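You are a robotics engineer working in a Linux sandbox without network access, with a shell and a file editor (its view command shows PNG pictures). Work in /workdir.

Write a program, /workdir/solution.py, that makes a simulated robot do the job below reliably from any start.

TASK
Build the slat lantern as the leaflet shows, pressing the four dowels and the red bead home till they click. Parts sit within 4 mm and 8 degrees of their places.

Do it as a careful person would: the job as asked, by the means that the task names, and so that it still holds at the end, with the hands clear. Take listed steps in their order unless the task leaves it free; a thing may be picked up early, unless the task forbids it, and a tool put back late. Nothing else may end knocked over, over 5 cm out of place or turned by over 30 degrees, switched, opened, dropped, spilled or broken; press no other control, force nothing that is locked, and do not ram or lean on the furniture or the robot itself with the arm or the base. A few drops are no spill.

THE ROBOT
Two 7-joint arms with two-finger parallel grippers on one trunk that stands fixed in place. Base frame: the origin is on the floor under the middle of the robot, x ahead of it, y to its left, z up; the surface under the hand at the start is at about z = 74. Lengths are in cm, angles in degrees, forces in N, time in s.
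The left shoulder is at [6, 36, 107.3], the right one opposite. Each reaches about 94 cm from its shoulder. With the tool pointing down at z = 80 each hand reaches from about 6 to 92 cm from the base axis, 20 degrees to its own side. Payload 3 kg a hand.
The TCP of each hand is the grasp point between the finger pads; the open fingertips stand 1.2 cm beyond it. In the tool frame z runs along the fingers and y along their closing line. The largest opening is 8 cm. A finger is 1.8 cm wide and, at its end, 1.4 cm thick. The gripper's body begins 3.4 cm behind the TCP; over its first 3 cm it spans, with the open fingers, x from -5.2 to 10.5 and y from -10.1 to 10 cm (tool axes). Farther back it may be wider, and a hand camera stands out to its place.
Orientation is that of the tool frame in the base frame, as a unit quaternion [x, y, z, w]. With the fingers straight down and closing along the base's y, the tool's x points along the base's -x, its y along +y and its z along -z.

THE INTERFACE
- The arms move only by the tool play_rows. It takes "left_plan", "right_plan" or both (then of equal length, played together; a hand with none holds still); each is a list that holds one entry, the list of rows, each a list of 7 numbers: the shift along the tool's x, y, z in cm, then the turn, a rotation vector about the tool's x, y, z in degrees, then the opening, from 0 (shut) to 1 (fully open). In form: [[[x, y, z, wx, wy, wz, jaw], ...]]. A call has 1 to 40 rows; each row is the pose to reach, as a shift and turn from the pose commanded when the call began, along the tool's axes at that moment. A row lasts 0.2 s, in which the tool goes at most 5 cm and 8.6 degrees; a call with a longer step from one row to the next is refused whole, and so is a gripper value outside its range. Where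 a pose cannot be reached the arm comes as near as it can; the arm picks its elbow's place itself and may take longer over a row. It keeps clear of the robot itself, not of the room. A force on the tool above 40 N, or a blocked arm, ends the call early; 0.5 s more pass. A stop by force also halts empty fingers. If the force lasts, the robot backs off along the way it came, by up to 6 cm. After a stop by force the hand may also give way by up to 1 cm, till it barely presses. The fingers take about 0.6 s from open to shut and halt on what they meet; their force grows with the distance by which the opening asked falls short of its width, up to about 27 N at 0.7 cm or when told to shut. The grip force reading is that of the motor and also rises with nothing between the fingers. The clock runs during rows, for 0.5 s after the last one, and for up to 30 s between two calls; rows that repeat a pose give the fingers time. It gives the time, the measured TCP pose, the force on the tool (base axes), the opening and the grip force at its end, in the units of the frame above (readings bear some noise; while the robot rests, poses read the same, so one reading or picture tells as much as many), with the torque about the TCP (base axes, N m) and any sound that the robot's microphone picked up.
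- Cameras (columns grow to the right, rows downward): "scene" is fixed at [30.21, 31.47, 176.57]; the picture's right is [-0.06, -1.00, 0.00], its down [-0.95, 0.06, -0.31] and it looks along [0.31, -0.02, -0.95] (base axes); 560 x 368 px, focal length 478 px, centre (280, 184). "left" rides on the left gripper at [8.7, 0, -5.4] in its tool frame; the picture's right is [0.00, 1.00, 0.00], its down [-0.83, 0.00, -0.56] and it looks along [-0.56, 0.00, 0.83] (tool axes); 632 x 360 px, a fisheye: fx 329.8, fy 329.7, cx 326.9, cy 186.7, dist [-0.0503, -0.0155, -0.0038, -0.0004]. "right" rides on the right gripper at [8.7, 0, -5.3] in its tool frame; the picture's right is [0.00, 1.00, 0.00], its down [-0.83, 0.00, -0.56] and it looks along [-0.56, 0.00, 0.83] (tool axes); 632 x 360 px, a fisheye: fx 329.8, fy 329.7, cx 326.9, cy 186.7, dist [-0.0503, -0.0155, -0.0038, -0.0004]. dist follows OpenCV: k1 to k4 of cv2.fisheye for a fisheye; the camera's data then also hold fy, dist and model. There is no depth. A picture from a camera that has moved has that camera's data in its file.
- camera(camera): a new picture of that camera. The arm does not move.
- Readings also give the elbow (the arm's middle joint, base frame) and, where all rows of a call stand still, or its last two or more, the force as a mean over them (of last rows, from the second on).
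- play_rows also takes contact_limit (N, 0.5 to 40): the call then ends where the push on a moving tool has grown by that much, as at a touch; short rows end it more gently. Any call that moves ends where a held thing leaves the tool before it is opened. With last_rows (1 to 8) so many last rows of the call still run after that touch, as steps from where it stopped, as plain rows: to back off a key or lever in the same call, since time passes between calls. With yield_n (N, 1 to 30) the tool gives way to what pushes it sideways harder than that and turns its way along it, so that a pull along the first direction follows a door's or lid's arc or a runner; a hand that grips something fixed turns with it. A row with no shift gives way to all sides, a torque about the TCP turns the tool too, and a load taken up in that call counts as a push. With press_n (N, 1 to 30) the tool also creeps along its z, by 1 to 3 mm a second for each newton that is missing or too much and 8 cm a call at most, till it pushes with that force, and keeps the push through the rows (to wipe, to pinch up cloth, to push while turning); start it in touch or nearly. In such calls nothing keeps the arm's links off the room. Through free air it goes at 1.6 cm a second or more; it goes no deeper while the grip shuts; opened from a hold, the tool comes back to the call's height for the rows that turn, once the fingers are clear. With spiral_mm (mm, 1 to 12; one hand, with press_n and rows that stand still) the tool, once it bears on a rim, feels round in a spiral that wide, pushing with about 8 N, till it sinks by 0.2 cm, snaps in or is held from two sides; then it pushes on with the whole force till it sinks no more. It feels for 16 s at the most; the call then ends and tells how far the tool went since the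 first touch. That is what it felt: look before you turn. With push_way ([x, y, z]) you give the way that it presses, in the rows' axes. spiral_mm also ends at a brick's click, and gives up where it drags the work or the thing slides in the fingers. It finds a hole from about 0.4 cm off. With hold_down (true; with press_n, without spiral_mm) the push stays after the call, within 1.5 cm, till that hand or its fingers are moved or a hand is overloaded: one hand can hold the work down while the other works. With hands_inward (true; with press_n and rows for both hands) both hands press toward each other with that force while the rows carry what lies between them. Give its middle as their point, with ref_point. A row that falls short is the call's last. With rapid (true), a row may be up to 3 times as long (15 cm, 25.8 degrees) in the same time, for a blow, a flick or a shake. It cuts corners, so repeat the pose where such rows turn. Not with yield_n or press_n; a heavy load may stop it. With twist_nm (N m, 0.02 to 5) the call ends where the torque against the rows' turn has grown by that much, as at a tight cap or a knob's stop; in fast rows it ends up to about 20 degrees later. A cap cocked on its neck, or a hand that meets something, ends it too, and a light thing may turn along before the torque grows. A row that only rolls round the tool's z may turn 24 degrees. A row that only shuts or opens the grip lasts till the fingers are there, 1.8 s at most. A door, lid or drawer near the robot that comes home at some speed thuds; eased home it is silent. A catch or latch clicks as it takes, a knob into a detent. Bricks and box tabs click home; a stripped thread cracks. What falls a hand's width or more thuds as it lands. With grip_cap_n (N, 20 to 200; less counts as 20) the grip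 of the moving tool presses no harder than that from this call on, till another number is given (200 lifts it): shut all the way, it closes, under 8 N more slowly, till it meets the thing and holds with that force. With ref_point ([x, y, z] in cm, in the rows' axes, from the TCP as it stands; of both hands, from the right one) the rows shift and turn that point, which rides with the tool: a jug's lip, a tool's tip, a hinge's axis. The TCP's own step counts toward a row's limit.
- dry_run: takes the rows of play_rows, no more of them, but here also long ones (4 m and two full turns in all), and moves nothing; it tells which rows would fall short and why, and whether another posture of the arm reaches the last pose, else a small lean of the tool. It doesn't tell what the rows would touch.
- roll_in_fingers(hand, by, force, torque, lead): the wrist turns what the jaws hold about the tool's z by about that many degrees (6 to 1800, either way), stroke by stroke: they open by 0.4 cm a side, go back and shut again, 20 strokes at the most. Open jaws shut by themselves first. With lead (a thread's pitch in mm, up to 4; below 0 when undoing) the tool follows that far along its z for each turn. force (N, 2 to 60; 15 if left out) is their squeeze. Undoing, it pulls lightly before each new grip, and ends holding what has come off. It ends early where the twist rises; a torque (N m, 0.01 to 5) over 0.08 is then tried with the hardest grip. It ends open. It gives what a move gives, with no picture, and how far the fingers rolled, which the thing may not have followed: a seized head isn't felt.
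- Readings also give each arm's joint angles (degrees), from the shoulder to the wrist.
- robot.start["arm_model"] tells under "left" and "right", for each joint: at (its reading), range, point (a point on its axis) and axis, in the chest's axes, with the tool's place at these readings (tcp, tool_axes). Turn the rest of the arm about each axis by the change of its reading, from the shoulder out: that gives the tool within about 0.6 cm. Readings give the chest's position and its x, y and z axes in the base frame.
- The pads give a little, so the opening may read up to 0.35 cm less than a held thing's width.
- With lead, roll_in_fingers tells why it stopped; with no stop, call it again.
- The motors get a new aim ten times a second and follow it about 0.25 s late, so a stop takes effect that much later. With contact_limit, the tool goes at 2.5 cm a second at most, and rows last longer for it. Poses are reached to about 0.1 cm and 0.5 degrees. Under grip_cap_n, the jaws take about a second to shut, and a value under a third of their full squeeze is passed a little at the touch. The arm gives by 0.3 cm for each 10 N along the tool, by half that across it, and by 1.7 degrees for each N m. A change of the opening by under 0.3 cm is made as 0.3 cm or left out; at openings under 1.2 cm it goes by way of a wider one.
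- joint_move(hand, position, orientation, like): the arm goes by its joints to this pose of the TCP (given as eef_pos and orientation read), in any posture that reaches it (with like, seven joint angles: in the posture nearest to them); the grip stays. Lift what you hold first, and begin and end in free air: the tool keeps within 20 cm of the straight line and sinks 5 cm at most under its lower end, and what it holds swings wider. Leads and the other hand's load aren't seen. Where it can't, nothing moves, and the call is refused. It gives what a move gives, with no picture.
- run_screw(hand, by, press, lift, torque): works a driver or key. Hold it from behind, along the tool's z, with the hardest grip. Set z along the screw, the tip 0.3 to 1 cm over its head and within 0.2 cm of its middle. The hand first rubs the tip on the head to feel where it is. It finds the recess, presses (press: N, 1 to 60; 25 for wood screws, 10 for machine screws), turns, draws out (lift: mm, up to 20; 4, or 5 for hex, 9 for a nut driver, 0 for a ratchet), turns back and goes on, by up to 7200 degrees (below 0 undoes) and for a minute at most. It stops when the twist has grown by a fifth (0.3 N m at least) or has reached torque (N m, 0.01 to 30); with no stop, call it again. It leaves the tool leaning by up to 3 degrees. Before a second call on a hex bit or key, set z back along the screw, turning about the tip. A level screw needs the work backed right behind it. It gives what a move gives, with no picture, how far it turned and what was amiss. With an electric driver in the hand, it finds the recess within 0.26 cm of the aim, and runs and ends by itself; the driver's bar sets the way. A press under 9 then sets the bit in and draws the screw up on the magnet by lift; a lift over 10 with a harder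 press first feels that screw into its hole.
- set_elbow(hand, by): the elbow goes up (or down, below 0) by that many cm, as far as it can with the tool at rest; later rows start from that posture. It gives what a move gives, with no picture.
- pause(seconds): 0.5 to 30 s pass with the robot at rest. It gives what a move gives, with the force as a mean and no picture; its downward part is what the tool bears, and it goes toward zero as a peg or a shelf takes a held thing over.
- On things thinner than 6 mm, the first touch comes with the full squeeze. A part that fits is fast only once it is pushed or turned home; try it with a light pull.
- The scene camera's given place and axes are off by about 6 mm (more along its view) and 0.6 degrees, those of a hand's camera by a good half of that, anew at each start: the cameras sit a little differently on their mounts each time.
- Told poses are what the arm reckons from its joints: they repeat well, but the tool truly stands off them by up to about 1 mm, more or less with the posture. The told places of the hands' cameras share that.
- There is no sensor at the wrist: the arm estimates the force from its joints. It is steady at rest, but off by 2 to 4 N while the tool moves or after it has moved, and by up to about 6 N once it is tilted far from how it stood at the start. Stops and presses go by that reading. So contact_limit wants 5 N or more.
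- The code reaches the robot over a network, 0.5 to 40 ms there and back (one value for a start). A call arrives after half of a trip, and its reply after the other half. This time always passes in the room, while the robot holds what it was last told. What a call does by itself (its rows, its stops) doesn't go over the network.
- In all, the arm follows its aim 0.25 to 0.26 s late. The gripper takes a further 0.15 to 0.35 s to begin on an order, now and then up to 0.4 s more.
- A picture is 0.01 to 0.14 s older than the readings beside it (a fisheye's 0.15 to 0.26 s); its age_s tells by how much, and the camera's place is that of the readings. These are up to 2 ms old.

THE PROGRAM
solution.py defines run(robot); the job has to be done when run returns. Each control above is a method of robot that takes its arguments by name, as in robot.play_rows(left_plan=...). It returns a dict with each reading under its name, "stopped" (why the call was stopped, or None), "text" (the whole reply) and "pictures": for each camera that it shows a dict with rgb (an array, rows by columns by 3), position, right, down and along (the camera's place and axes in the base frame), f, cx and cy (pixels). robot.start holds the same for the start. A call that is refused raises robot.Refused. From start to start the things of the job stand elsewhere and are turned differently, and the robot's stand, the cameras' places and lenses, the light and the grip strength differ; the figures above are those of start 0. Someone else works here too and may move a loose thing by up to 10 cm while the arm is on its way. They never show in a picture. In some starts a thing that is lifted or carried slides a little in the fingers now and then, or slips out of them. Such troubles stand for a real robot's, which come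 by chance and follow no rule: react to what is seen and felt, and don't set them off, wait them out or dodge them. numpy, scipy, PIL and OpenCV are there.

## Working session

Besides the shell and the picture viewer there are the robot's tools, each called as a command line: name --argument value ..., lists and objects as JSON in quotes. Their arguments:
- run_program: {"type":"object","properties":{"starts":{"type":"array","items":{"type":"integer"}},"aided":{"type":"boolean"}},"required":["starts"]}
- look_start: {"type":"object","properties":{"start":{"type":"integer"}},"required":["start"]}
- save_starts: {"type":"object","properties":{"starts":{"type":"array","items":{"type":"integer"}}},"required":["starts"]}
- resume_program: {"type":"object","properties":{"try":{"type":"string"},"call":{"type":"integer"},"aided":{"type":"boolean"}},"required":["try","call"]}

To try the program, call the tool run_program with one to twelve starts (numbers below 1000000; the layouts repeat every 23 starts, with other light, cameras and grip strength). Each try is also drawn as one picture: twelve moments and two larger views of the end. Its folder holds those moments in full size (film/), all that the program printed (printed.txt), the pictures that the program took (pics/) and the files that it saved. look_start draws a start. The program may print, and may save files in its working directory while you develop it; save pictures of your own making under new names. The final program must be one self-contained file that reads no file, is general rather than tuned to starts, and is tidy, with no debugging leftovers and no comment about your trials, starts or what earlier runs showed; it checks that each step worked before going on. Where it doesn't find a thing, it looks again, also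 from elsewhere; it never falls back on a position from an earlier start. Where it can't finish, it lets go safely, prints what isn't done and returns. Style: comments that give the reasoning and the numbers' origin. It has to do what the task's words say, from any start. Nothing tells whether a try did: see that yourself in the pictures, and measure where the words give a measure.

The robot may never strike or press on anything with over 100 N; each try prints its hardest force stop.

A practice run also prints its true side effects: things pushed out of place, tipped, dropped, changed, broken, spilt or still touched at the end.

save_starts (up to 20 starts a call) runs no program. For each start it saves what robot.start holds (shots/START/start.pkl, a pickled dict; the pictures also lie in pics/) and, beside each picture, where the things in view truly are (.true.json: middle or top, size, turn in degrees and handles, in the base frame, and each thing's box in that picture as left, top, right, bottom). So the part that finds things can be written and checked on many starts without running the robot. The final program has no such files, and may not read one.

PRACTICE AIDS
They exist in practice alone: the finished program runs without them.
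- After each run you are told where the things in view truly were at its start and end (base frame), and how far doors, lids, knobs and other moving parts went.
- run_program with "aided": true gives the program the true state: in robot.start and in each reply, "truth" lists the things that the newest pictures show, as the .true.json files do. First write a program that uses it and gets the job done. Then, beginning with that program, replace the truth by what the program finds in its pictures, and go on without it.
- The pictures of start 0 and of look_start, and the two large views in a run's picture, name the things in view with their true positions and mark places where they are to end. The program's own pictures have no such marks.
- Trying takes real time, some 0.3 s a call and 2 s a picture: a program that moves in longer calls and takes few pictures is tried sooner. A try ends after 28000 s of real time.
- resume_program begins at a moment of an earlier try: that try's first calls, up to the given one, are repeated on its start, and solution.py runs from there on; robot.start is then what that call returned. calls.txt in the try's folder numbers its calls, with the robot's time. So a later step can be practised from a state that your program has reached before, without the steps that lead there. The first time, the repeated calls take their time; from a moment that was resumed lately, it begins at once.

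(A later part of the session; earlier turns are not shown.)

```bash
cd /workdir && wc -l dev/parts/*.py && cat dev/parts/10_head.py dev/parts/20_shapes.py
```

```text
   146 dev/parts/10_head.py
   279 dev/parts/20_shapes.py
   257 dev/parts/30_vision.py
   228 dev/parts/40_arms.py
   290 dev/parts/50_finding.py
   313 dev/parts/60_bench.py
   176 dev/parts/70_grips.py
   248 dev/parts/75_plan.py
   139 dev/parts/80_hands.py
   216 dev/parts/85_seating.py
   138 dev/parts/90_job.py
  2430 total
"""Builds the slat lantern of the leaflet.

The order is the leaflet's: tea light, shade, four dowels, five crosswise pairs of slats (red,
orange, yellow, green, blue), roof, bead. The left hand builds; the right hand fetches what lies
beyond the left one's reach and lends its camera for a second view.

Every part has a model of its shape. The models are fitted to the edges in the hands' pictures,
which gives the places of the parts on the table, in the fingers and on the lantern, and also the
small errors of the cameras' mounts. The same models, with those of the arms and the room, tell
which grips and ways are free.

Lengths are in cm, angles in degrees, forces in N; places are in the robot's base frame.
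"""
import copy
import itertools
import re
from collections import Counter, namedtuple
from functools import cached_property, lru_cache

import cv2
import numpy as np
from scipy import ndimage
from scipy.spatial.transform import Rotation

# ---------------------------------------------------------------------------------------------
# Measures. The table's height is given; the parts were measured in calibrated close-ups.
# ---------------------------------------------------------------------------------------------
TABLE = 74.0
BASE_SIDE, BASE_HIGH = 12.8, 2.4
RING_RADIUS, RING_HIGH = 2.5, 0.55
HOLE = 4.3  # the holes of base, slats and roof lie this far from the middle, along each side
SLAT_LONG, SLAT_WIDE, SLAT_HIGH = 11.2, 1.8, 1.5
DOWEL_RADIUS, DOWEL_LONG = 0.4, 10.2
DOWEL_SUNK = 1.45  # how deep a dowel that is home stands in the base
RACK_LONG, RACK_WIDE, RACK_HIGH = 15.2, 2.9, 2.35
RACK_PITCH, RACK_FLOOR = 4.0, 0.4
LIGHT_RADIUS, LIGHT_HIGH, FLAME_TOP = 1.88, 1.8, 3.5
SHADE_RADIUS, SHADE_HIGH = 2.9, 6.6
ROOF_SIDE, ROOF_HIGH = 11.2, 0.4
KNOB_RADIUS, KNOB_TOP, PIN_RADIUS, PIN_TOP = 1.2, 2.6, 0.25, 3.6
BEAD_RADIUS, BEAD_HIGH = 1.0, 2.1
LAYERS = ("red", "orange", "yellow", "green", "blue")

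UP = np.array([0.0, 0.0, 1.0])
DOWN = np.diag([-1.0, 1.0, -1.0])  # the tool with its fingers down, its camera toward the robot


class Trouble(Exception):
    """A step that has not worked."""


def turn(axis, degrees):
    """The rotation matrix about "x", "y" or "z"."""
    c, s = np.cos(np.radians(degrees)), np.sin(np.radians(degrees))
    return np.array({"x": [[1, 0, 0], [0, c, -s], [0, s, c]],
                     "y": [[c, 0, s], [0, 1, 0], [-s, 0, c]],
                     "z": [[c, -s, 0], [s, c, 0], [0, 0, 1]]}[axis])


def from_vector(degrees):
    return cv2.Rodrigues(np.radians(np.asarray(degrees, float)))[0]


def to_vector(rot):
    return Rotation.from_matrix(rot).as_rotvec(degrees=True)


def norm(v):
    return np.sqrt(np.einsum("...i,...i", v, v))


def cross(a, b):
    return a[..., [1, 2, 0]] * b[..., [2, 0, 1]] - a[..., [2, 0, 1]] * b[..., [1, 2, 0]]


def unit(v):
    return v / (norm(v)[..., None] + 1e-12)


def wrap(degrees, period=360.0):
    return (degrees + period / 2) % period - period / 2


def heading(v):
    return np.degrees(np.arctan2(v[1], v[0]))


def angle_between(a, b):
    return np.degrees(np.arccos(np.clip(np.dot(unit(a), unit(b)), -1, 1)))


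class Pose:
    """A place and an orientation. a @ b is the pose b, given in the frame of a."""

    def __init__(self, pos=(0, 0, 0), rot=np.eye(3)):
        self.pos, self.rot = np.array(pos, float), np.array(rot, float)

    def __matmul__(self, other):
        return Pose(self.pos + self.rot @ other.pos, self.rot @ other.rot)

    def inverse(self):
        return Pose(-self.rot.T @ self.pos, self.rot.T)

    def outward(self, points):
        return np.asarray(points, float) @ self.rot.T + self.pos

    def inward(self, points):
        return (np.asarray(points, float) - self.pos) @ self.rot

    def shifted(self, by):
        return Pose(self.pos + by, self.rot)

    def lifted(self, by):
        return self.shifted(UP * by)

    def close_to(self, other):
        return norm(self.pos - other.pos) < 0.4 and norm(to_vector(self.rot.T @ other.rot)) < 2

    @property
    def yaw(self):
        return heading(self.rot[:, 0])

    @property
    def tilt(self):
        return angle_between(self.rot[:, 2], UP)


def standing(x, y, yaw=0.0, z=TABLE):
    return Pose([x, y, z], turn("z", yaw))


def tool(pos, yaw=0.0, pitch=0.0):
    """A pose of the tool. A pitch about its closing line lowers the camera and tilts its view up."""
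    return Pose(pos, turn("z", yaw) @ turn("y", -pitch) @ DOWN)


def frame(pos, z, x):
    """The pose with this z axis whose x axis lies toward x."""
    z = unit(z)
    x = unit(x - z * np.dot(x, z))
    return Pose(pos, np.array([x, cross(z, x), z]).T)


def swing(a, b):
    """The shortest turn, as a rotation vector, that takes the direction a to the direction b."""
    return unit(cross(a, b)) * angle_between(a, b)
# ---------------------------------------------------------------------------------------------
# Shapes: every thing is a few convex solids
# ---------------------------------------------------------------------------------------------
def box_corners(low, high):
    return np.array(list(itertools.product(*zip(low, high))), float)


class Box:
    """A block between two corners. With a colour, its outline is looked for in pictures."""

    def __init__(self, low, high, colour=None):
        self.low, self.high = np.array(low, float), np.array(high, float)
        self.colour = colour
        self.corners = box_corners(low, high)

    def distance(self, points):
        over = np.maximum(self.low - points, points - self.high)
        return norm(np.maximum(over, 0)) + np.minimum(over.max(-1), 0)

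    def crossing(self, eye, ways):
        """The stretch, as shares of each way from the eye, that lies within the solid."""
        ways = np.where(np.abs(ways) < 1e-9, 1e-9, ways)
        a, b = (self.low - eye) / ways, (self.high - eye) / ways
        return np.minimum(a, b).max(-1), np.maximum(a, b).min(-1)

    def ticks(self):
        """Marks along each axis, 0.5 cm apart, or wider on a large solid."""
        step = max(0.5, norm(self.high - self.low) / 22)
        return [np.linspace(a, b, int(np.ceil((b - a) / step)) + 1)
                for a, b in zip(self.low, self.high)]

    @cached_property
    def skin(self):
        points = np.stack(np.meshgrid(*self.ticks()), -1).reshape(-1, 3)
        return points[self.distance(points) > -1e-6]


class Round(Box):
    """A convex body turned about z, from (height, radius) pairs; for distances, a cylinder."""

    def __init__(self, profile, colour=None):
        heights, radii = np.array(profile, float).T
        self.colour, self.radius = colour, radii.max()
        self.low = np.array([-self.radius, -self.radius, heights.min()])
        self.high = np.array([self.radius, self.radius, heights.max()])
        self.corners = np.vstack([circle(r, 48) + UP * z for z, r in profile])

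    def distance(self, points):
        over = np.stack([norm(points[..., :2]) - self.radius,
                         np.maximum(self.low[2] - points[..., 2], points[..., 2] - self.high[2])], -1)
        return norm(np.maximum(over, 0)) + np.minimum(over.max(-1), 0)

    def crossing(self, eye, ways):
        enter, leave = Box.crossing(self, eye, ways)
        a, b = (ways[:, :2] ** 2).sum(1) + 1e-12, ways[:, :2] @ eye[:2]
        square = b * b - a * (eye[:2] @ eye[:2] - self.radius ** 2)
        root = np.sqrt(np.maximum(square, 0))
        return np.maximum(enter, (-b - root) / a), np.minimum(leave, (-b + root) / a)

    @cached_property
    def skin(self):
        across, _, heights = self.ticks()
        return np.vstack([circle(self.radius, 3 * len(across)) + UP * z for z in heights])


def circle(radius, count):
    a = np.arange(count) * 2 * np.pi / count
    return np.stack([radius * np.cos(a), radius * np.sin(a), 0 * a], 1)


def block(long, wide, high, colour=None):
    return Box([-long / 2, -wide / 2, 0], [long / 2, wide / 2, high], colour)


def post(radius, low, high, colour=None):
    return Round([(low, radius), (high, radius)], colour)


# The solids of each kind of thing, about the middle of its foot. Dowel and bead have eased ends.
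BEAD_FOOT = [(0, 0.58), (0.05, 0.79), (0.2, 0.94), (0.4, BEAD_RADIUS)]
SOLIDS = {
    "base": [block(BASE_SIDE, BASE_SIDE, BASE_HIGH, "brown"),
             post(RING_RADIUS, BASE_HIGH, BASE_HIGH + RING_HIGH)],
    "tea light": [post(LIGHT_RADIUS, 0, LIGHT_HIGH),
                  post(LIGHT_RADIUS, LIGHT_HIGH - 0.01, LIGHT_HIGH, "white"),
                  post(0.35, LIGHT_HIGH, FLAME_TOP)],
    "shade": [post(SHADE_RADIUS, 0, SHADE_HIGH, "tint")],
    "rack": [block(RACK_LONG, RACK_WIDE, RACK_HIGH, "wood")],
    "dowel": [Round([(0, 0.3), (0.1, DOWEL_RADIUS), (DOWEL_LONG - 0.1, DOWEL_RADIUS),
                     (DOWEL_LONG, 0.3)], "wood")],
    "roof": [block(ROOF_SIDE, ROOF_SIDE, ROOF_HIGH, "wood"),
             post(KNOB_RADIUS, ROOF_HIGH, KNOB_TOP), post(PIN_RADIUS, KNOB_TOP, PIN_TOP)],
    "bead": [Round(BEAD_FOOT + [(1.65, BEAD_RADIUS), (1.87, 0.93), (2.03, 0.72), (BEAD_HIGH, 0.45)], "red")],
    "hole": [post(0.41, -0.19, -0.18, "black")],  # in the base, under its chamfer
    **{colour + " slat": [block(SLAT_LONG, SLAT_WIDE, SLAT_HIGH, colour)] for colour in LAYERS},
}


class Thing:
    """A part or a piece of the room, where it is believed to be."""

    def __init__(self, name, pose, solids=None):
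        self.name, self.pose = name, pose
        self.solids = SOLIDS[name] if solids is None else solids
        self.low = np.min([s.low for s in self.solids], 0)
        self.high = np.max([s.high for s in self.solids], 0)
        self.bounds = np.vstack([box_corners(s.low, s.high) for s in self.solids])
        self.centre, self.kind = (self.low + self.high) / 2, name.split()[-1]

    @property
    def is_round(self):
        return isinstance(self.solids[0], Round)

    @property
    def rests(self):
        """Whether it rests squarely on the table, whichever side is up."""
        return np.abs(self.pose.rot[2]).max() > 0.9999 and abs(self.lowest - TABLE) < 0.05

    @property
    def stands(self):
        return self.rests and self.pose.tilt < 1

    @property
    def lowest(self):
        return self.pose.outward(self.bounds)[:, 2].min()

    def at(self, pose):
        twin = copy.copy(self)
        twin.pose = pose
        return twin

    @property
    def middle(self):
        return self.pose.outward(self.centre)

    def turned(self, rot):
        """The thing, turned in its own axes about its middle."""
        return self.at(self.pose @ Pose(self.centre, rot) @ Pose(-self.centre))

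    def laid(self, point, rot):
        """The thing on the table, in an orientation, with its middle over a point."""
        twin = self.at(Pose(point, rot) @ Pose(-self.centre))
        return twin.at(twin.pose.lifted(TABLE - twin.lowest))

    def corners(self):
        return self.pose.outward(np.vstack([s.corners for s in self.solids]))

    def skin(self):
        """Points on the surface."""
        return self.pose.outward(np.vstack([s.skin for s in self.solids]))

    def distance(self, points):
        own = self.pose.inward(points)
        return np.min([s.distance(own) for s in self.solids], 0)

    def hides(self, eye, points, depth=0.25):
        """Which points lie at least depth behind the thing's surface, seen from the eye."""
        eye, hidden = self.pose.inward(eye), np.zeros(len(points), bool)
        ways = self.pose.inward(points) - eye
        for solid in self.solids:
            enter, leave = solid.crossing(eye, ways)
            hidden |= (np.minimum(leave, 1) - np.maximum(enter, 0)) * norm(ways) > depth
        return hidden


# How a thing can rest: as it should, and the ways in which it may have fallen.
UPRIGHT, ON_END, ON_SIDE = np.eye(3), turn("y", -90), turn("x", 90)
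OVER = turn("x", 180)  # slats and dowels are the same either way up


def turns_of(thing):
    """The turns about its axis that leave a thing looking the same."""
    step = 15 if thing.is_round else 90 if thing.kind in ("roof", "base") else 180
    return [Pose(rot=turn("z", yaw)) for yaw in range(0, 360, step)]


class Seated(Thing):
    """A part that sits on another thing, at a place in that one's frame, and moves with it."""

    def __init__(self, name, holder, place):
        self.holder, self.home = holder, True  # a push fit is not home till it has clicked
        super().__init__(name, holder.pose @ place)

    @property
    def pose(self):
        return self.holder.pose @ self.place

    @pose.setter
    def pose(self, pose):
        self.place = self.holder.pose.inverse() @ pose


# The hand in the tool frame, from the given measures and from its outline as the other hand's
# camera sees it: body, the small box on its back, camera, camera's stalk, wrist, wrist's knob.
TIP = 1.2  # the fingertips stand this far beyond the TCP
HAND = Thing("hand", Pose(), [
    Box([-2.1, -10.15, -12.5], [2.1, 10.1, -3.4]), Box([-5.3, -1.8, -8.2], [-2, 1.8, -4.4]),
    Box([7.2, -1.7, -8.4], [11.1, 1.7, -4.9]), Box([2, -0.7, -10], [7.5, 0.7, -7]),
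    post(4.5, -29, -9.5), Box([-3, 0, -15.5], [3, 9.2, -11])])


@lru_cache(maxsize=256)
def fingers(width, fat=0.0):
    """Both fingers at an opening: the pad's end, the slanting part and the thick root."""
    solids = []
    for half, inner, outer, back, front in ((0.9, 0.0, 1.4, -1.0, TIP), (1.0, 0.5, 2.1, -1.8, -0.9),
                                            (1.1, 0.7, 2.7, -3.5, -1.6)):
        for side in (1, -1):
            ys = sorted((side * (width / 2 + inner - fat), side * (width / 2 + outer + fat)))
            solids.append(Box([-half - fat, ys[0], back], [half + fat, ys[1], front + fat]))
    return Thing("fingers", Pose(), solids)


LEAFLET_WIDE, LEAFLET_HIGH, LEAFLET_LEAN = 42.6, 30.3, 27.0  # an A3 board on a folded stand
TABLE_DEEP = 50.0
OWN_WIDE = 74.1  # farther than this from the table's left edge lies another kit, which is left alone
WALL_GAP = 3.15  # between the table's left edge and the wall


def leaflet(foot):
    half = LEAFLET_WIDE / 2
    return Thing("leaflet", foot @ Pose(rot=turn("y", LEAFLET_LEAN)),
                 [Box([0, -half, 0], [2, half, LEAFLET_HIGH])])


class Room:
    """All that is not a part, from the table's near left corner and the middle of the leaflet's foot."""

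    def __init__(self, corner, foot):
        def piece(name, origin, low, high):
            return Thing(name, origin, [Box(low, high)])

        self.corner, self.foot, self.leaflet = corner, foot, leaflet(foot)
        half = LEAFLET_WIDE / 2
        self.table = piece("table", corner, [-0.5, -200, -10], [100, 0.5, 0])
        self.furniture = [
            self.table, self.leaflet, leaflet(corner @ Pose([31.2, -102.5, 0])),
            piece("stand", foot, [1, -half, 0], [19, half, 2]),
            piece("stand", foot, [6, -half, 0], [19, half, 11]),
            piece("stand", foot, [12, -half, 0], [19, half, 22]),
            piece("wall", corner, [-120, WALL_GAP, -80], [100, 50, 150]),
            piece("wall", corner, [TABLE_DEEP + 1, -200, -80], [100, 50, 150]),
            piece("door frame", corner, [-2.2, WALL_GAP - 1.8, -80], [3.5, WALL_GAP, 150]),
            piece("door handle", corner, [-22, WALL_GAP - 7, 25.5], [-7, WALL_GAP, 30]),
            piece("other kit", corner, [4, -79, 0], [15.5, -OWN_WIDE, 3.3]),
            piece("other kit", corner, [18.5, -79, 0], [28.7, -OWN_WIDE, 5]),
            piece("other kit", corner, [2.5, -92, 0], [31, -82, 5]),
            piece("other kit", corner, [2.5, -140, 0], [31, -92, 10])]

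    def on_table(self, points, inset=0.0):
        """Which points lie over the part of the table that belongs to this job."""
        own, behind = self.corner.inward(points), self.foot.inward(points)
        return ((own[..., 0] > inset) & (own[..., 0] < TABLE_DEEP - inset)
                & (own[..., 1] < -inset) & (own[..., 1] > inset - OWN_WIDE)
                & ((behind[..., 0] < -inset) | (np.abs(behind[..., 1]) > LEAFLET_WIDE / 2 + inset)))


class Space:
    """What a hand has to keep clear of: loose things as points, large ones as solids."""

    def __init__(self, loose, large):
        self.things = [*loose, *large]
        self.skins = [t.skin() for t in loose]
        self.axes = np.array([t.pose.rot for t in self.things])
        shifts = np.array([t.pose.pos @ t.pose.rot for t in self.things])
        self.low, self.high = shifts + [t.low for t in self.things], shifts + [t.high for t in self.things]

    def touched(self, body, margin):
        """The things that a body comes nearer to than margin."""
        spread = body.pose.outward(body.bounds) @ self.axes
        near = ((spread.min(1) < self.high + margin) & (spread.max(1) > self.low - margin)).all(1)
        found = set()
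        for i in np.flatnonzero(near):
            solid, points = (body, self.skins[i]) if i < len(self.skins) else (self.things[i], body.skin())
            own = solid.pose.inward(points)
            points = points[((own > solid.low - margin) & (own < solid.high + margin)).all(1)]
            if len(points) and solid.distance(points).min() < margin:
                found.add(self.things[i])
        return found
```

```bash
cd /workdir; cat dev/build.sh; cat dev/x_drop.py; cat dev/trace.py
```

```text
#!/bin/bash
# build.sh [extra files]   dev build;   build.sh final   strips the DEV lines
cd /workdir; : > solution.py
first=1; extra="$@"; [ "$1" = final ] && extra=""
for f in dev/parts/*.py $extra; do [ $first = 1 ] || printf '\n\n' >> solution.py; first=0; cat $f >> solution.py; done
if [ "$1" = final ]; then sed -i '/# DEV$/d' solution.py; else printf '\n\n' >> solution.py; cat dev/trace.py >> solution.py; fi
python3 -m py_compile solution.py && wc -l solution.py
_play = Arm.play
_rng = [None]
_drops = Counter()
DROP = {"dowel": 0.3, "slat": 0.45, "roof": 0.5, "bead": 0.5, "light": 0.3}
def _dropping(self, poses, **options):
    if _rng[0] is None: _rng[0] = np.random.default_rng(int(self.robot.start["pictures"]["scene"]["rgb"].sum()) % 100000)
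    r = _rng[0]
    if self.load is not None and self.source is not _drops.get("last") and len(poses) > 6 and not options and self.source.name != "shade":
        _drops["last"] = self.source
        fresh = isinstance(self.source, Seated) or self.source.stands
        if fresh and _drops[self.load.name] < 2 and r.random() < DROP[self.load.kind]:
            _drops[self.load.name] += 1
            k = int(r.integers(2, len(poses) - 1))
            _play(self, poses[:k])
            trace("INJECT drop", self.load.name, self.carried().middle)
            self.jaw = min(1, (self.width + 1.2) / 8); _play(self, [self.pose] * 4); self.jaw = 0; _play(self, [self.pose] * 4)
            return "injected"
    return _play(self, poses, **options)
Arm.play = _dropping
MOST_TROUBLES = 22
import pickle as _pickle, time as _time
np.set_printoptions(precision=2, suppress=True, linewidth=200)
_log = []
_calls = [0]
def trace(*a):
    def f(x):
        if isinstance(x, Pose): return f"({x.pos[0]:.2f},{x.pos[1]:.2f},{x.pos[2]:.2f} r{np.round(to_vector(x.rot),1)})"
        if isinstance(x, (float, np.floating)): return f"{x:.2f}"
        return str(x)
    with open("trace.txt", "a") as o: o.write(f"[{_calls[0]}] " + " ".join(f(x) for x in a) + "\n")
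def snap(tag, views, things):
    ims = []
    for v in views:
        im = cv2.resize(v.rgb.astype(np.uint8), None, fx=1.5, fy=1.5, interpolation=cv2.INTER_CUBIC)
        for t in things:
            for s in t.solids:
                p, n = outline(s, t.pose, v, 4); P = t.pose.outward(p)
                if len(P):
                    for u in v.project(P[v.shows(P)]): cv2.circle(im, tuple(int(k) for k in ((u + .5) * 1.5 - .5).round()), 0, (0, 255, 255), -1)
        ims.append(im[::-1, ::-1])
    cv2.imwrite(f"s{_calls[0]:04d}_{tag.replace(' ', '_')}.jpg", np.hstack(ims)[..., ::-1], [1, 92])
def keep(b):
    _pickle.dump(dict(calls=_calls[0], mounts=[(a.camera.mount, a.camera.grey, a.jaw) for a in (b.left, b.right)], room=(b.room.corner.pos, b.room.foot.pos),
        loose=[(t.name, t.pose.pos, t.pose.rot) for t in b.loose], seated=[(t.name, t.holder.name, t.place.pos, t.place.rot) for t in b.seated]), open(f"state{_calls[0]:04d}.pkl", "wb"))
def restore(b, path):
    d = _pickle.load(open(path, "rb")); _calls[0] = d["calls"]
    for a, (m, g, j) in zip((b.left, b.right), d["mounts"]): a.camera.mount, a.camera.grey, a.jaw = m, g, j
    b.room = Room(Pose(d["room"][0]), Pose(d["room"][1]))
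    b.loose = [Thing(n, Pose(p, r)) for n, p, r in d["loose"]]
    b.seated = [Seated(n, b.named(h)[0], Pose(p, r)) for n, h, p, r in d["seated"]]
class Spy:
    def __init__(s, r): s._r = r; s.start = r.start; s.Refused = r.Refused
    def __getattr__(s, n):
        def call(**k):
            _calls[0] += 1
            r = getattr(s._r, n)(**k)
            with open("replies.txt", "a") as o: o.write(f"[{_calls[0]}] {n} { {a: b for a, b in k.items() if 'plan' not in a} }\n{r['text']}\n")
            return r
        return call
DEV_TROUBLES = 30
RESUME = None
def resumed(b):
    if RESUME: restore(b, RESUME)
    return RESUME
```

```bash
cd /workdir && cat dev/parts/30_vision.py dev/parts/40_arms.py
```

```text
# ---------------------------------------------------------------------------------------------
# Pictures
# ---------------------------------------------------------------------------------------------
# Hue (degrees) and saturation of each material once the table has been balanced to grey. The
# ranges are wide enough for shaded sides and for highlights, where the red channel clips.
COLOURS = {"red": ((-20, 10), (0.42, 2)), "orange": ((12, 37), (0.59, 2)),
           "yellow": ((38, 70), (0.54, 2)), "green": ((105, 165), (0.28, 2)),
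           "glass": ((90, 165), (0.17, 2)), "blue": ((205, 250), (0.24, 2)),
           "brown": ((7, 28), (0.22, 0.66)), "wood": ((25, 100), (0.13, 0.64)),
           "dull": ((-999, 999), (-1, 0.25))}


class Camera:
    """What is learnt about a hand's camera: its mount's error and its colour cast."""

    def __init__(self, grey=None):
        self.mount = np.zeros(6)  # a shift and a turn, in the camera's own axes
        self.grey = grey


def sample(image, pixels):
    """The image's values at pixels of any shape (..., 2); zero outside."""
    flat = np.asarray(pixels, np.float32).reshape(-1, 2)
    padded = np.vstack([flat, np.zeros((-len(flat) % 512, 2), np.float32)]).reshape(-1, 512, 2)
    values = cv2.remap(image, padded, None, cv2.INTER_LINEAR).reshape(-1, *image.shape[2:])
    return values[:len(flat)].reshape(*np.shape(pixels)[:-1], *image.shape[2:])


class View:
    """A picture of a hand's fisheye camera. hands are the grippers, which may hide things."""

    def __init__(self, picture, camera, hands=()):
        self.camera, self.hands = camera, list(hands)
        self.rgb = cv2.GaussianBlur(picture["rgb"].astype(np.float32), (0, 0), 0.6)
        axes = np.array([picture["right"], picture["down"], picture["along"]], float).T
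        self.told = Pose(picture["position"], Rotation.from_matrix(axes).as_matrix())
        self.focal = np.array([picture["f"], picture["fy"]])
        self.centre = np.array([picture["cx"], picture["cy"]])
        self.lens = np.array(picture["dist"], float)
        self.maps = {}
        if camera.grey is None:
            camera.grey = self.table_colour()

    @property
    def pose(self):
        mount = self.camera.mount
        return self.told @ Pose(mount[:3], from_vector(mount[3:]))

    def detach(self):
        """Gives the view a camera of its own, whose mount may be fitted to this one picture."""
        self.told, self.camera = self.pose, Camera(self.camera.grey)
        return self

    def project(self, points):
        """The pixels of points, by OpenCV's fisheye model; far outside for those behind."""
        own = self.pose.inward(points)
        off = norm(own[..., :2]) + 1e-9
        angle = np.arctan2(off, own[..., 2])
        bent = np.where(angle < 1.3, angle * np.polyval([*self.lens[::-1], 1], angle ** 2), 9.0)
        return self.centre + self.focal * own[..., :2] * (bent / off)[..., None]

    def shows(self, points, things=(), border=3):
        """Which points lie in the picture (within the lens' bright circle) and are not hidden."""
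        pixels, eye = self.project(points), self.pose.pos
        size = np.array(self.rgb.shape[1::-1])
        seen = ((pixels > border) & (pixels < size - 1 - border)).all(-1)
        seen &= norm((pixels - self.centre) / self.focal) < 0.93
        for thing in [*self.hands, *things]:
            if seen.any():
                seen[seen] = ~thing.hides(eye, points[seen])
        return seen

    def table_colour(self):
        """The colour of the table, which fills most of a picture taken from high above it."""
        spots = np.mgrid[-14:15, -20:21, 0:1].reshape(3, -1).T.astype(float)
        ahead = self.told.rot[:, 2]
        spots += self.told.pos + ahead * (TABLE - self.told.pos[2]) / ahead[2]
        colours = sample(self.rgb, self.project(spots[self.shows(spots)]))
        bright = colours.max(1)
        colours = colours[(colours.min(1) > 0.64 * bright) & (bright < 250) & (bright > 60)]
        return np.median(colours / colours[:, 1:2], 0).astype(np.float32)

    def colour(self, name):
        """How well each pixel has a colour, from 0 to 1. White, black and the glass's tint go by contrast."""
        if "hsv" not in self.maps:
            self.maps["hsv"] = cv2.cvtColor(self.rgb / self.camera.grey / 255, cv2.COLOR_RGB2HSV)
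        if name not in self.maps:
            hue, strength, value = cv2.split(self.maps["hsv"])
            if name == "white":
                self.maps[name] = 4 * np.log(self.rgb[..., 1:].mean(-1) + 10)
            elif name == "black":
                self.maps[name] = -np.log(self.rgb.mean(-1) + 10)
            elif name == "tint":
                self.maps[name] = 3.5 * np.log((self.rgb[..., 1] + 10) / (self.rgb[..., 0] + 10))
            else:
                (h0, h1), (s0, s1) = COLOURS[name]
                hue = np.where(hue > 300, hue - 360, hue)
                self.maps[name] = (np.clip(np.minimum(hue - h0, h1 - hue) / 4 + 0.5, 0, 1)
                                   * np.clip(np.minimum(strength - s0, s1 - strength) / 0.08 + 0.5, 0, 1)
                                   * np.clip(value / 0.04 - 0.5, 0, 1)).astype(np.float32)
        return self.maps[name]


# ---------------------------------------------------------------------------------------------
# Fitting a model to the edges in pictures
# ---------------------------------------------------------------------------------------------
def outline(solid, pose, view, spacing=5.0):
    """Points on a solid's outline, in its own frame, and the outline's outward normals in the picture."""
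    eye = pose.inward(view.pose.pos)
    rays = unit(solid.corners - eye)
    ahead = unit(rays.mean(0))
    across = unit(cross(ahead, np.eye(3)[np.argmin(np.abs(ahead))]))
    flat = rays @ np.array([across, cross(ahead, across)]).T / np.maximum(rays @ ahead, 0.02)[:, None]
    ring = solid.corners[cv2.convexHull((flat * 1000).astype(np.float32), returnPoints=False)[:, 0]]
    ring = np.vstack([ring, ring[:1]])
    rays = unit(ring - eye)
    run = np.r_[0, np.cumsum(norm(np.diff(rays, axis=0)))] * view.focal[0]
    count = int(np.clip(run[-1] / spacing, 40, 160))
    marks = (np.arange(count) + 0.5) * run[-1] / count
    points, before, after = (np.stack([np.interp(marks + d, run, ring[:, i]) for i in range(3)], 1)
                             for d in (0, -1.5, 1.5))
    here, back, forth = (view.project(pose.outward(p)) for p in (points, before, after))
    along = unit(forth - back)
    normals = np.stack([along[:, 1], -along[:, 0]], 1)
    inward = view.project(pose.outward(points + 0.01 * ((solid.low + solid.high) / 2 - points))) - here
    normals *= -np.sign((normals * inward).sum(1))[:, None]
    straight = (unit(forth - here) * unit(here - back)).sum(1) > 0.9  # corners are blurred away
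    return points[straight], normals[straight]


class Edges:
    """Where a thing's outline is found in one view, within reach (cm) of where it is expected."""

    def __init__(self, thing, view, reach, others=()):
        self.thing, self.view = thing, view
        found = [self.search(s, reach, others) for s in thing.solids if s.colour]
        self.expected = sum(f[0] for f in found)
        self.points, self.normals, self.pixels = (np.vstack([f[i] for f in found]) for i in (1, 2, 3))

    def search(self, solid, reach, others):
        view, pose = self.view, self.thing.pose
        points, normals = outline(solid, pose, view)
        own = [s for s in self.thing.solids if s is not solid and s.low[2] >= solid.high[2] - 1e-6]
        hiding = [t for t in others if t is not self.thing and (self.thing.kind, t.kind) != ("hole", "base")]
        seen = view.shows(pose.outward(points), hiding + ([Thing("rest", pose, own)] if own else []))
        points, normals = points[seen], normals[seen]
        if len(points) == 0:
            return 0, points, normals, normals
        places = pose.outward(points)
        pixels = view.project(places)
        span = np.clip(reach * view.focal[0] / norm(places - view.pose.pos), 2.0, 40.0)
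        steps = np.arange(-np.ceil(span.max()) - 4, np.ceil(span.max()) + 4.1, 0.5)
        lines = pixels[:, None] + steps[:, None] * normals[:, None]
        # First the step from the thing's colour to another one, the nearest of equal ones.
        step = np.r_[np.ones(5), np.zeros(3), -np.ones(5)] / 5
        fall = ndimage.correlate1d(sample(view.colour(solid.colour), lines), step, axis=1, mode="nearest")
        fall *= fall >= ndimage.maximum_filter1d(fall, 7, axis=1)
        near = np.abs(steps) / span[:, None]
        best = np.argmax(np.where(near <= 1, np.minimum(fall, 1) * (1 - 0.35 * near), -1), 1)
        rows = np.arange(len(points))
        good = fall[rows, best] > 0.35
        # Then, to a fraction of a pixel, the steepest change of the picture itself next to it.
        side = np.stack([normals[:, 1], -normals[:, 0]], 1)[:, None]
        rgb = sum(sample(view.rgb, lines + k * side) for k in (-1, 0, 1))
        slope = norm(ndimage.gaussian_filter1d(rgb, 1.3, axis=1, order=1))
        peak = np.argmax(np.where(np.abs(steps - steps[best][:, None]) <= 2.0, slope, -1), 1)
        a, b, c = (slope[rows, peak + k] for k in (-1, 0, 1))
        good &= (b >= a) & (b >= c)
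        offset = steps[peak] + 0.25 * np.clip((a - c) / np.minimum(a - 2 * b + c, -1e-6), -1, 1)
        pixels = pixels + offset[:, None] * normals
        return len(points), points[good], normals[good], pixels[good]

    def errors(self):
        """How far, in pixels, the model's outline lies outside the edges found."""
        model = self.view.project(self.thing.pose.outward(self.points))
        return ((model - self.pixels) * self.normals).sum(1)


# How far a pose may be off, for its shifts and its turns about the thing's own axes (0: fixed).
ON_TABLE = (3, 3, 0, 0, 0, 30)
ASKEW = (0.3, 0.3, 0.3, 4, 4, 4)
MOUNT = (0.3, 0.3, 0.5, 0.35, 0.35, 0.35)  # the given errors of a camera's mount


def adjust(edges, freedom, cameras=(), start=None):
    """Moves things (and cameras' mounts) so that the models' outlines lie on the edges.

    freedom gives for each thing how far it may be off the pose in start. Edges count as good to
    half a pixel, and those far off count little.
    """
    things = list(freedom)
    start = start or {t: t.pose for t in things}
    scales = np.array([freedom[t] for t in things] + [MOUNT] * len(cameras), float).reshape(-1, 6)
    free = scales > 0
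    now = np.zeros(scales.shape)
    for i, thing in enumerate(things):
        pivot = Pose(thing.centre)
        change = (start[thing] @ pivot).inverse() @ thing.pose @ pivot
        now[i] = np.r_[change.pos, to_vector(change.rot)]
    for i, camera in enumerate(cameras):
        now[len(things) + i] = camera.mount

    def errors(x):
        now[free] = x * scales[free]
        for thing, row in zip(things, now):
            thing.pose = (start[thing] @ Pose(thing.centre + row[:3], from_vector(row[3:]))
                          @ Pose(-thing.centre))
        for camera, row in zip(cameras, now[len(things):]):
            camera.mount = row.copy()
        return np.concatenate([e.errors() for e in edges]) / 0.5

    x = now[free] / scales[free]
    for _ in range(3):  # Gauss-Newton steps, each with its weights found by iteration
        off, step = errors(x), np.zeros(len(x))
        slopes = np.array([errors(x + d) - off for d in 0.001 * np.eye(len(x))]) / 0.001
        for _ in range(12):
            # Edges count fully up to the typical error, so that a model that is far off is drawn in.
            left = off + step @ slopes
            soft = max(1.5, np.percentile(np.abs(left), 60)) if len(left) else 1.5
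            weighted = slopes / (1 + (left / soft) ** 2)
            step = np.linalg.solve(weighted @ slopes.T + np.eye(len(x)), -weighted @ off - x)
        x = x + step
        if np.abs(step @ slopes).max(initial=0) < 1:
            break
    errors(x)


FOUND = 0.45  # a true fit gives an agreement of 0.7 and more


def enough(thing):
    """The agreement from which a thing counts as found. The glass's edges are faint, and much of a
    dowel is seen against other wood."""
    return 0.3 if thing.kind in ("shade", "dowel") else FOUND


def agreement(edges):
    """The share of the expected outline that was found within 1.5 pixels (or 0.6 mm, close up)."""
    hits = 0
    for e in edges:
        near = e.view.focal[0] * 0.06 / norm(e.thing.pose.outward(e.points) - e.view.pose.pos)
        hits += (np.abs(e.errors()) < np.maximum(near, 1.5)).sum()
    return hits / max(sum(e.expected for e in edges), 12)


def fit(thing, views, freedom, others=(), reaches=(0.8, 0.4, 0.2), riders=(), cameras=()):
    """Fits a thing, with what rides on it, to views, searching ever closer; gives the agreement."""
    def edges(reach):
        return [Edges(t, view, reach, others) for t in (thing, *riders) for view in views]

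    start = {thing: thing.pose}
    for reach in reaches:
        found = edges(reach)
        if sum(len(e.points) for e in found) < 8:
            return 0.0
        adjust(found, {thing: freedom}, cameras, start)
    return agreement(edges(0.2))
# ---------------------------------------------------------------------------------------------
# The arms
# ---------------------------------------------------------------------------------------------
# From the arm's model: the wrist joint lies 20.7 behind the TCP and 8.8 off the tool's axis, on
# the shoulder's side. Upper arm and forearm span 71.9 when straight; at 71 the elbow still bends
# by 18 degrees.
WRIST_BACK, WRIST_OFF = 20.7, 8.8
UPPER_ARM, FOREARM, STRETCH = 32.66, 39.28, 71.0
# The last joint goes from -209 to 119. Near its ends the arm swings its elbow out, toward the wall.
ROLL_MIDDLE, ROLL_PLAY = -45.0, 150.0
LEAST_STEEP = np.cos(np.radians(50))  # leaning farther, the wrist nears the end of its bend and flips
# With the third joint near 90 degrees and the upper arm upright, the elbow flips out to the side.
TWIST_EASY, TWIST_MOST = 25.0, 50.0
ROW_TURN = 7.5  # of the 8.6 degrees that a row may turn


class Linkage:
    """An arm's joints, from its given model, in order to tell beforehand where its elbow will go."""

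    def __init__(self, start, side):
        model = start["arm_model"][side]
        chest = Pose(start["chest position"], np.array(start["chest axes"]).T)
        self.zero, self.limits = np.array(model["at"]), np.array(model["range"])
        self.points, self.axes = chest.outward(model["point"]), unit(np.array(model["axis"]) @ chest.rot.T)
        self.tool = chest @ Pose(model["tcp"], np.array(model["tool_axes"]).T)

    def chain(self, joints):
        """The tool's pose, and a point and the direction of each joint's axis."""
        link, points, axes = Pose(), [], []
        for point, axis, angle in zip(self.points, self.axes, joints - self.zero):
            points.append(link.outward(point))
            axes.append(link.rot @ axis)
            rot = from_vector(axis * angle)
            link = link @ Pose(point - rot @ point, rot)
        return link @ self.tool, np.array(points), np.array(axes)

    def rates(self, joints):
        """The tool's pose, and how it shifts and turns for a degree of each joint."""
        pose, points, axes = self.chain(joints)
        return pose, np.vstack([np.radians(cross(axes, pose.pos - points)).T, axes.T])

    def follow(self, joints, pose):
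        """The joints after a step to a pose near by.

        The robot takes the least change of the joints that gets it there, so that its elbow swings
        out by up to 10 cm as the hand turns; this tells the elbow's place to about 0.3 cm.
        """
        now, rates = self.rates(joints)
        return joints + np.linalg.pinv(rates) @ np.r_[pose.pos - now.pos, to_vector(pose.rot @ now.rot.T)]

    def swings(self, joints, sense):
        """Postures, 8 degrees apart, as the elbow swings one way round while the tool stays put."""
        pose, rates = self.rates(joints)
        last = sense * np.linalg.svd(rates)[2][-1]
        for _ in range(12):
            idle = np.linalg.svd(self.rates(joints)[1])[2][-1]
            last = idle * np.sign(idle @ last)
            joints = self.follow(self.follow(joints + 8 * last, pose), pose)
            yield joints

    def allows(self, joints, spare=3):
        return ((joints > self.limits[:, 0] + spare) & (joints < self.limits[:, 1] - spare)).all()


class Arm:
    """One arm: its readings, its shape and its moves.

    load is what it holds, in the tool frame, and source is that thing as it stood before.
    """

    def __init__(self, robot, side):
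        self.robot, self.side = robot, side
        self.sign = 1 if side == "left" else -1
        self.shoulder = np.array([6.0, 36.0 * self.sign, 107.3])
        # Its rest is out of the other hand's way and, on the left, clear of the wall and the door.
        self.rest = tool([52, 34 if side == "left" else -42, TABLE + 29])
        self.camera, self.jaw, self.clicked = Camera(), 1.0, False
        self.load = self.source = None
        # The wrist's housing stands out by 12.5 toward the other arm and by 5.8 on the outer side.
        # The forearm joins it on the inner side and fills out toward the elbow.
        inner, outer = -12.5 * self.sign, 5.8 * self.sign
        self.wrist_shape = Thing("wrist", Pose(), [post(5.4, *sorted((inner, outer)))])
        self.forearm_shape = Thing("forearm", Pose(), [
            Box([-5.5, min(inner, edge), start], [5.5, max(inner, edge), end])
            for edge, start, end in ((0, 3, 11), (outer / 2, 11, 17), (outer, 17, 28))])
        # The elbow's housing stands out by 13 on the outer side; it is given 2.5 to spare.
        self.elbow_shape = Thing("elbow", Pose(), [post(7, *sorted((0, 15.5 * self.sign)))])
        self.linkage = Linkage(robot.start, side)
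        self.note(robot.start)

    def note(self, reply):
        def reading(name):
            return np.array(reply[f"{self.side}_{name}"], float)

        self.pose = Pose(reading("eef_pos"), Rotation.from_quat(reading("orientation")).as_matrix())
        self.width, self.force = float(reading("width")), reading("wrist_force")
        self.joints = reading("joint angles")
        self.elbow = reading("elbow")  # DEV
        self.clicked |= bool(re.search(r"heard:.*(snap|click)", reply["text"]))
        self.text = reply["text"]  # DEV

    # --- geometry ---
    def roll(self, pose):
        """The last joint's angle at a pose, from the middle of its range."""
        return wrap(self.sign * heading(pose.inward(self.shoulder)) - ROLL_MIDDLE)

    def spare(self, pose):
        """How much farther the arm could stretch than it has to."""
        x, y, z = pose.inward(self.shoulder)
        return STRETCH - np.hypot(np.hypot(x, y) - WRIST_OFF, z + WRIST_BACK)

    def reaches(self, pose):
        return self.spare(pose) >= 0 and abs(self.roll(pose)) <= ROLL_PLAY and -pose.rot[2, 2] > LEAST_STEEP

    def can_lean(self, pose):
        """Whether the joints' ranges allow a pose, which is in doubt only where the tool leans far over."""
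        if angle_between(pose.rot[:, 2], -UP) < 38:
            return True
        joints = self.linkage.zero
        for step in self.line(self.linkage.tool, pose, 4):
            joints = self.linkage.follow(joints, step)
        return self.linkage.allows(joints, 9)

    def drawn_in(self, pose):
        """The pose, shifted toward the shoulder as far as it takes to reach it."""
        while self.spare(pose) < 0:
            pose = pose.shifted(0.5 * unit((self.shoulder - pose.pos) * [1, 1, 0]))
        return pose

    def usual_posture(self, pose):
        """Wrist and elbow at a pose, with the elbow up, and turned inward if the hand is far out."""
        toward = self.shoulder - [0, 15 * self.sign * (pose.pos[1] * self.sign > 40), 0]
        wrist = frame(pose.outward([0, 0, -WRIST_BACK]), pose.rot[:, 2], toward - pose.pos).outward([WRIST_OFF, 0, 0])
        span = norm(self.shoulder - wrist)
        rise = np.arccos(min((FOREARM ** 2 + span ** 2 - UPPER_ARM ** 2) / (2 * FOREARM * span), 1))
        return wrist, frame(wrist, toward - wrist, UP).outward(FOREARM * np.array([np.sin(rise), 0, np.cos(rise)]))

    def limbs(self, pose, joints=None):
        """Wrist and forearm at a pose; where the joints are known, the elbow as well."""
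        if joints is None:
            (wrist, elbow), known = self.usual_posture(pose), []
        else:
            _, points, axes = self.linkage.chain(joints)
            wrist, elbow = points[5], points[3]
            hinge = axes[3] * np.sign(self.linkage.axes[3, 1])
            known = [self.elbow_shape.at(frame(elbow, hinge, UP))]
        across = cross(pose.rot[:, 2], wrist - pose.pos)
        return [self.wrist_shape.at(frame(wrist, across, pose.rot[:, 2])),
                self.forearm_shape.at(frame(wrist, elbow - wrist, cross(across, elbow - wrist))), *known]

    def body(self):
        """The whole arm as it stands."""
        return [self.finger_pair(fat=0.3), HAND.at(self.pose), *self.limbs(self.pose, self.joints)]

    def finger_pair(self, pose=None, width=None, fat=0.0):
        width = self.width if width is None else width
        return fingers(round(width, 1), fat).at(pose or self.pose)

    def carried(self, pose=None):
        return self.load.at((pose or self.pose) @ self.load.pose)

    def line(self, start, goal, pace):
        """Poses from start to goal, pace apart, with half steps at both ends.

        The turn about the vertical goes the way round that the last joint allows.
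        """
        leans = [swing(-UP, p.rot[:, 2]) for p in (start, goal)]
        yaws = []
        for pose, lean in zip((start, goal), leans):
            middle = heading(pose.pos - self.shoulder) + self.sign * ROLL_MIDDLE
            yaws.append(middle + wrap(heading((from_vector(-lean) @ pose.rot @ DOWN)[:, 0]) - middle))
        turned = abs(yaws[1] - yaws[0]) + norm(leans[1] - leans[0])
        count = int(np.ceil(max(norm(goal.pos - start.pos) / pace, turned / ROW_TURN, 1)))
        shares = [*((np.arange(count) + 0.5) / count), 1.0]
        return [Pose(start.pos + s * (goal.pos - start.pos),
                     from_vector(leans[0] + s * (leans[1] - leans[0]))
                     @ turn("z", yaws[0] + s * (yaws[1] - yaws[0])) @ DOWN) for s in shares]

    # --- moves ---
    def play(self, poses, **options):
        """Goes through poses; gives the reason of a stop, or None.

        Rows are reckoned from the measured pose: in free air it is the commanded one, and after a
        stop or a press it is all that is known.
        """
        while poses:
            back, rows = self.pose.inverse(), []
            for pose in poses[:40]:
                step = back @ pose
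                rows.append([*map(float, step.pos), *map(float, to_vector(step.rot)), self.jaw])
                if norm(rows[-1][3:6]) > 165:  # a rotation vector flips over at 180 degrees
                    break
            poses = poses[len(rows):]
            try:
                reply = self.robot.play_rows(**{self.side + "_plan": [rows]}, **options)
            except self.robot.Refused as refusal:
                raise Trouble(f"a move of the {self.side} hand was refused ({refusal})") from None
            self.note(reply)
            if reply["stopped"]:
                return reply["stopped"]
        return None

    def move(self, *goals, pace=3.5, settle=0, **options):
        """Goes along straight lines; settle is a number of rows to stand still for at the end."""
        poses = [self.pose]
        for goal in goals:
            poses += self.line(poses[-1], goal, pace)
        return self.play(poses[1:] + poses[-1:] * settle, **options)

    def take_posture(self, joints):
        """Swings the elbow round while the hand stays where it is; gives the reason of a failure, or None."""
        try:
            reply = self.robot.joint_move(
                hand=self.side, position=self.pose.pos.tolist(), like=joints.tolist(),
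                orientation=Rotation.from_matrix(self.pose.rot).as_quat().tolist())
        except self.robot.Refused as refusal:
            return str(refusal)
        self.note(reply)
        trace("posture", self.joints, self.joints - joints, self.elbow)  # DEV
        return reply["stopped"] or ("the elbow hasn't come round" if abs(self.joints - joints).max() > 6 else None)

    def set_fingers(self, width, **options):
        """Opens to a width; 0 shuts them."""
        self.jaw = float(np.clip(width / 8, 0, 1))
        self.play([self.pose] * 3, **options)

    def picture(self):
        return self.robot.camera(camera=self.side)["pictures"][self.side]
```

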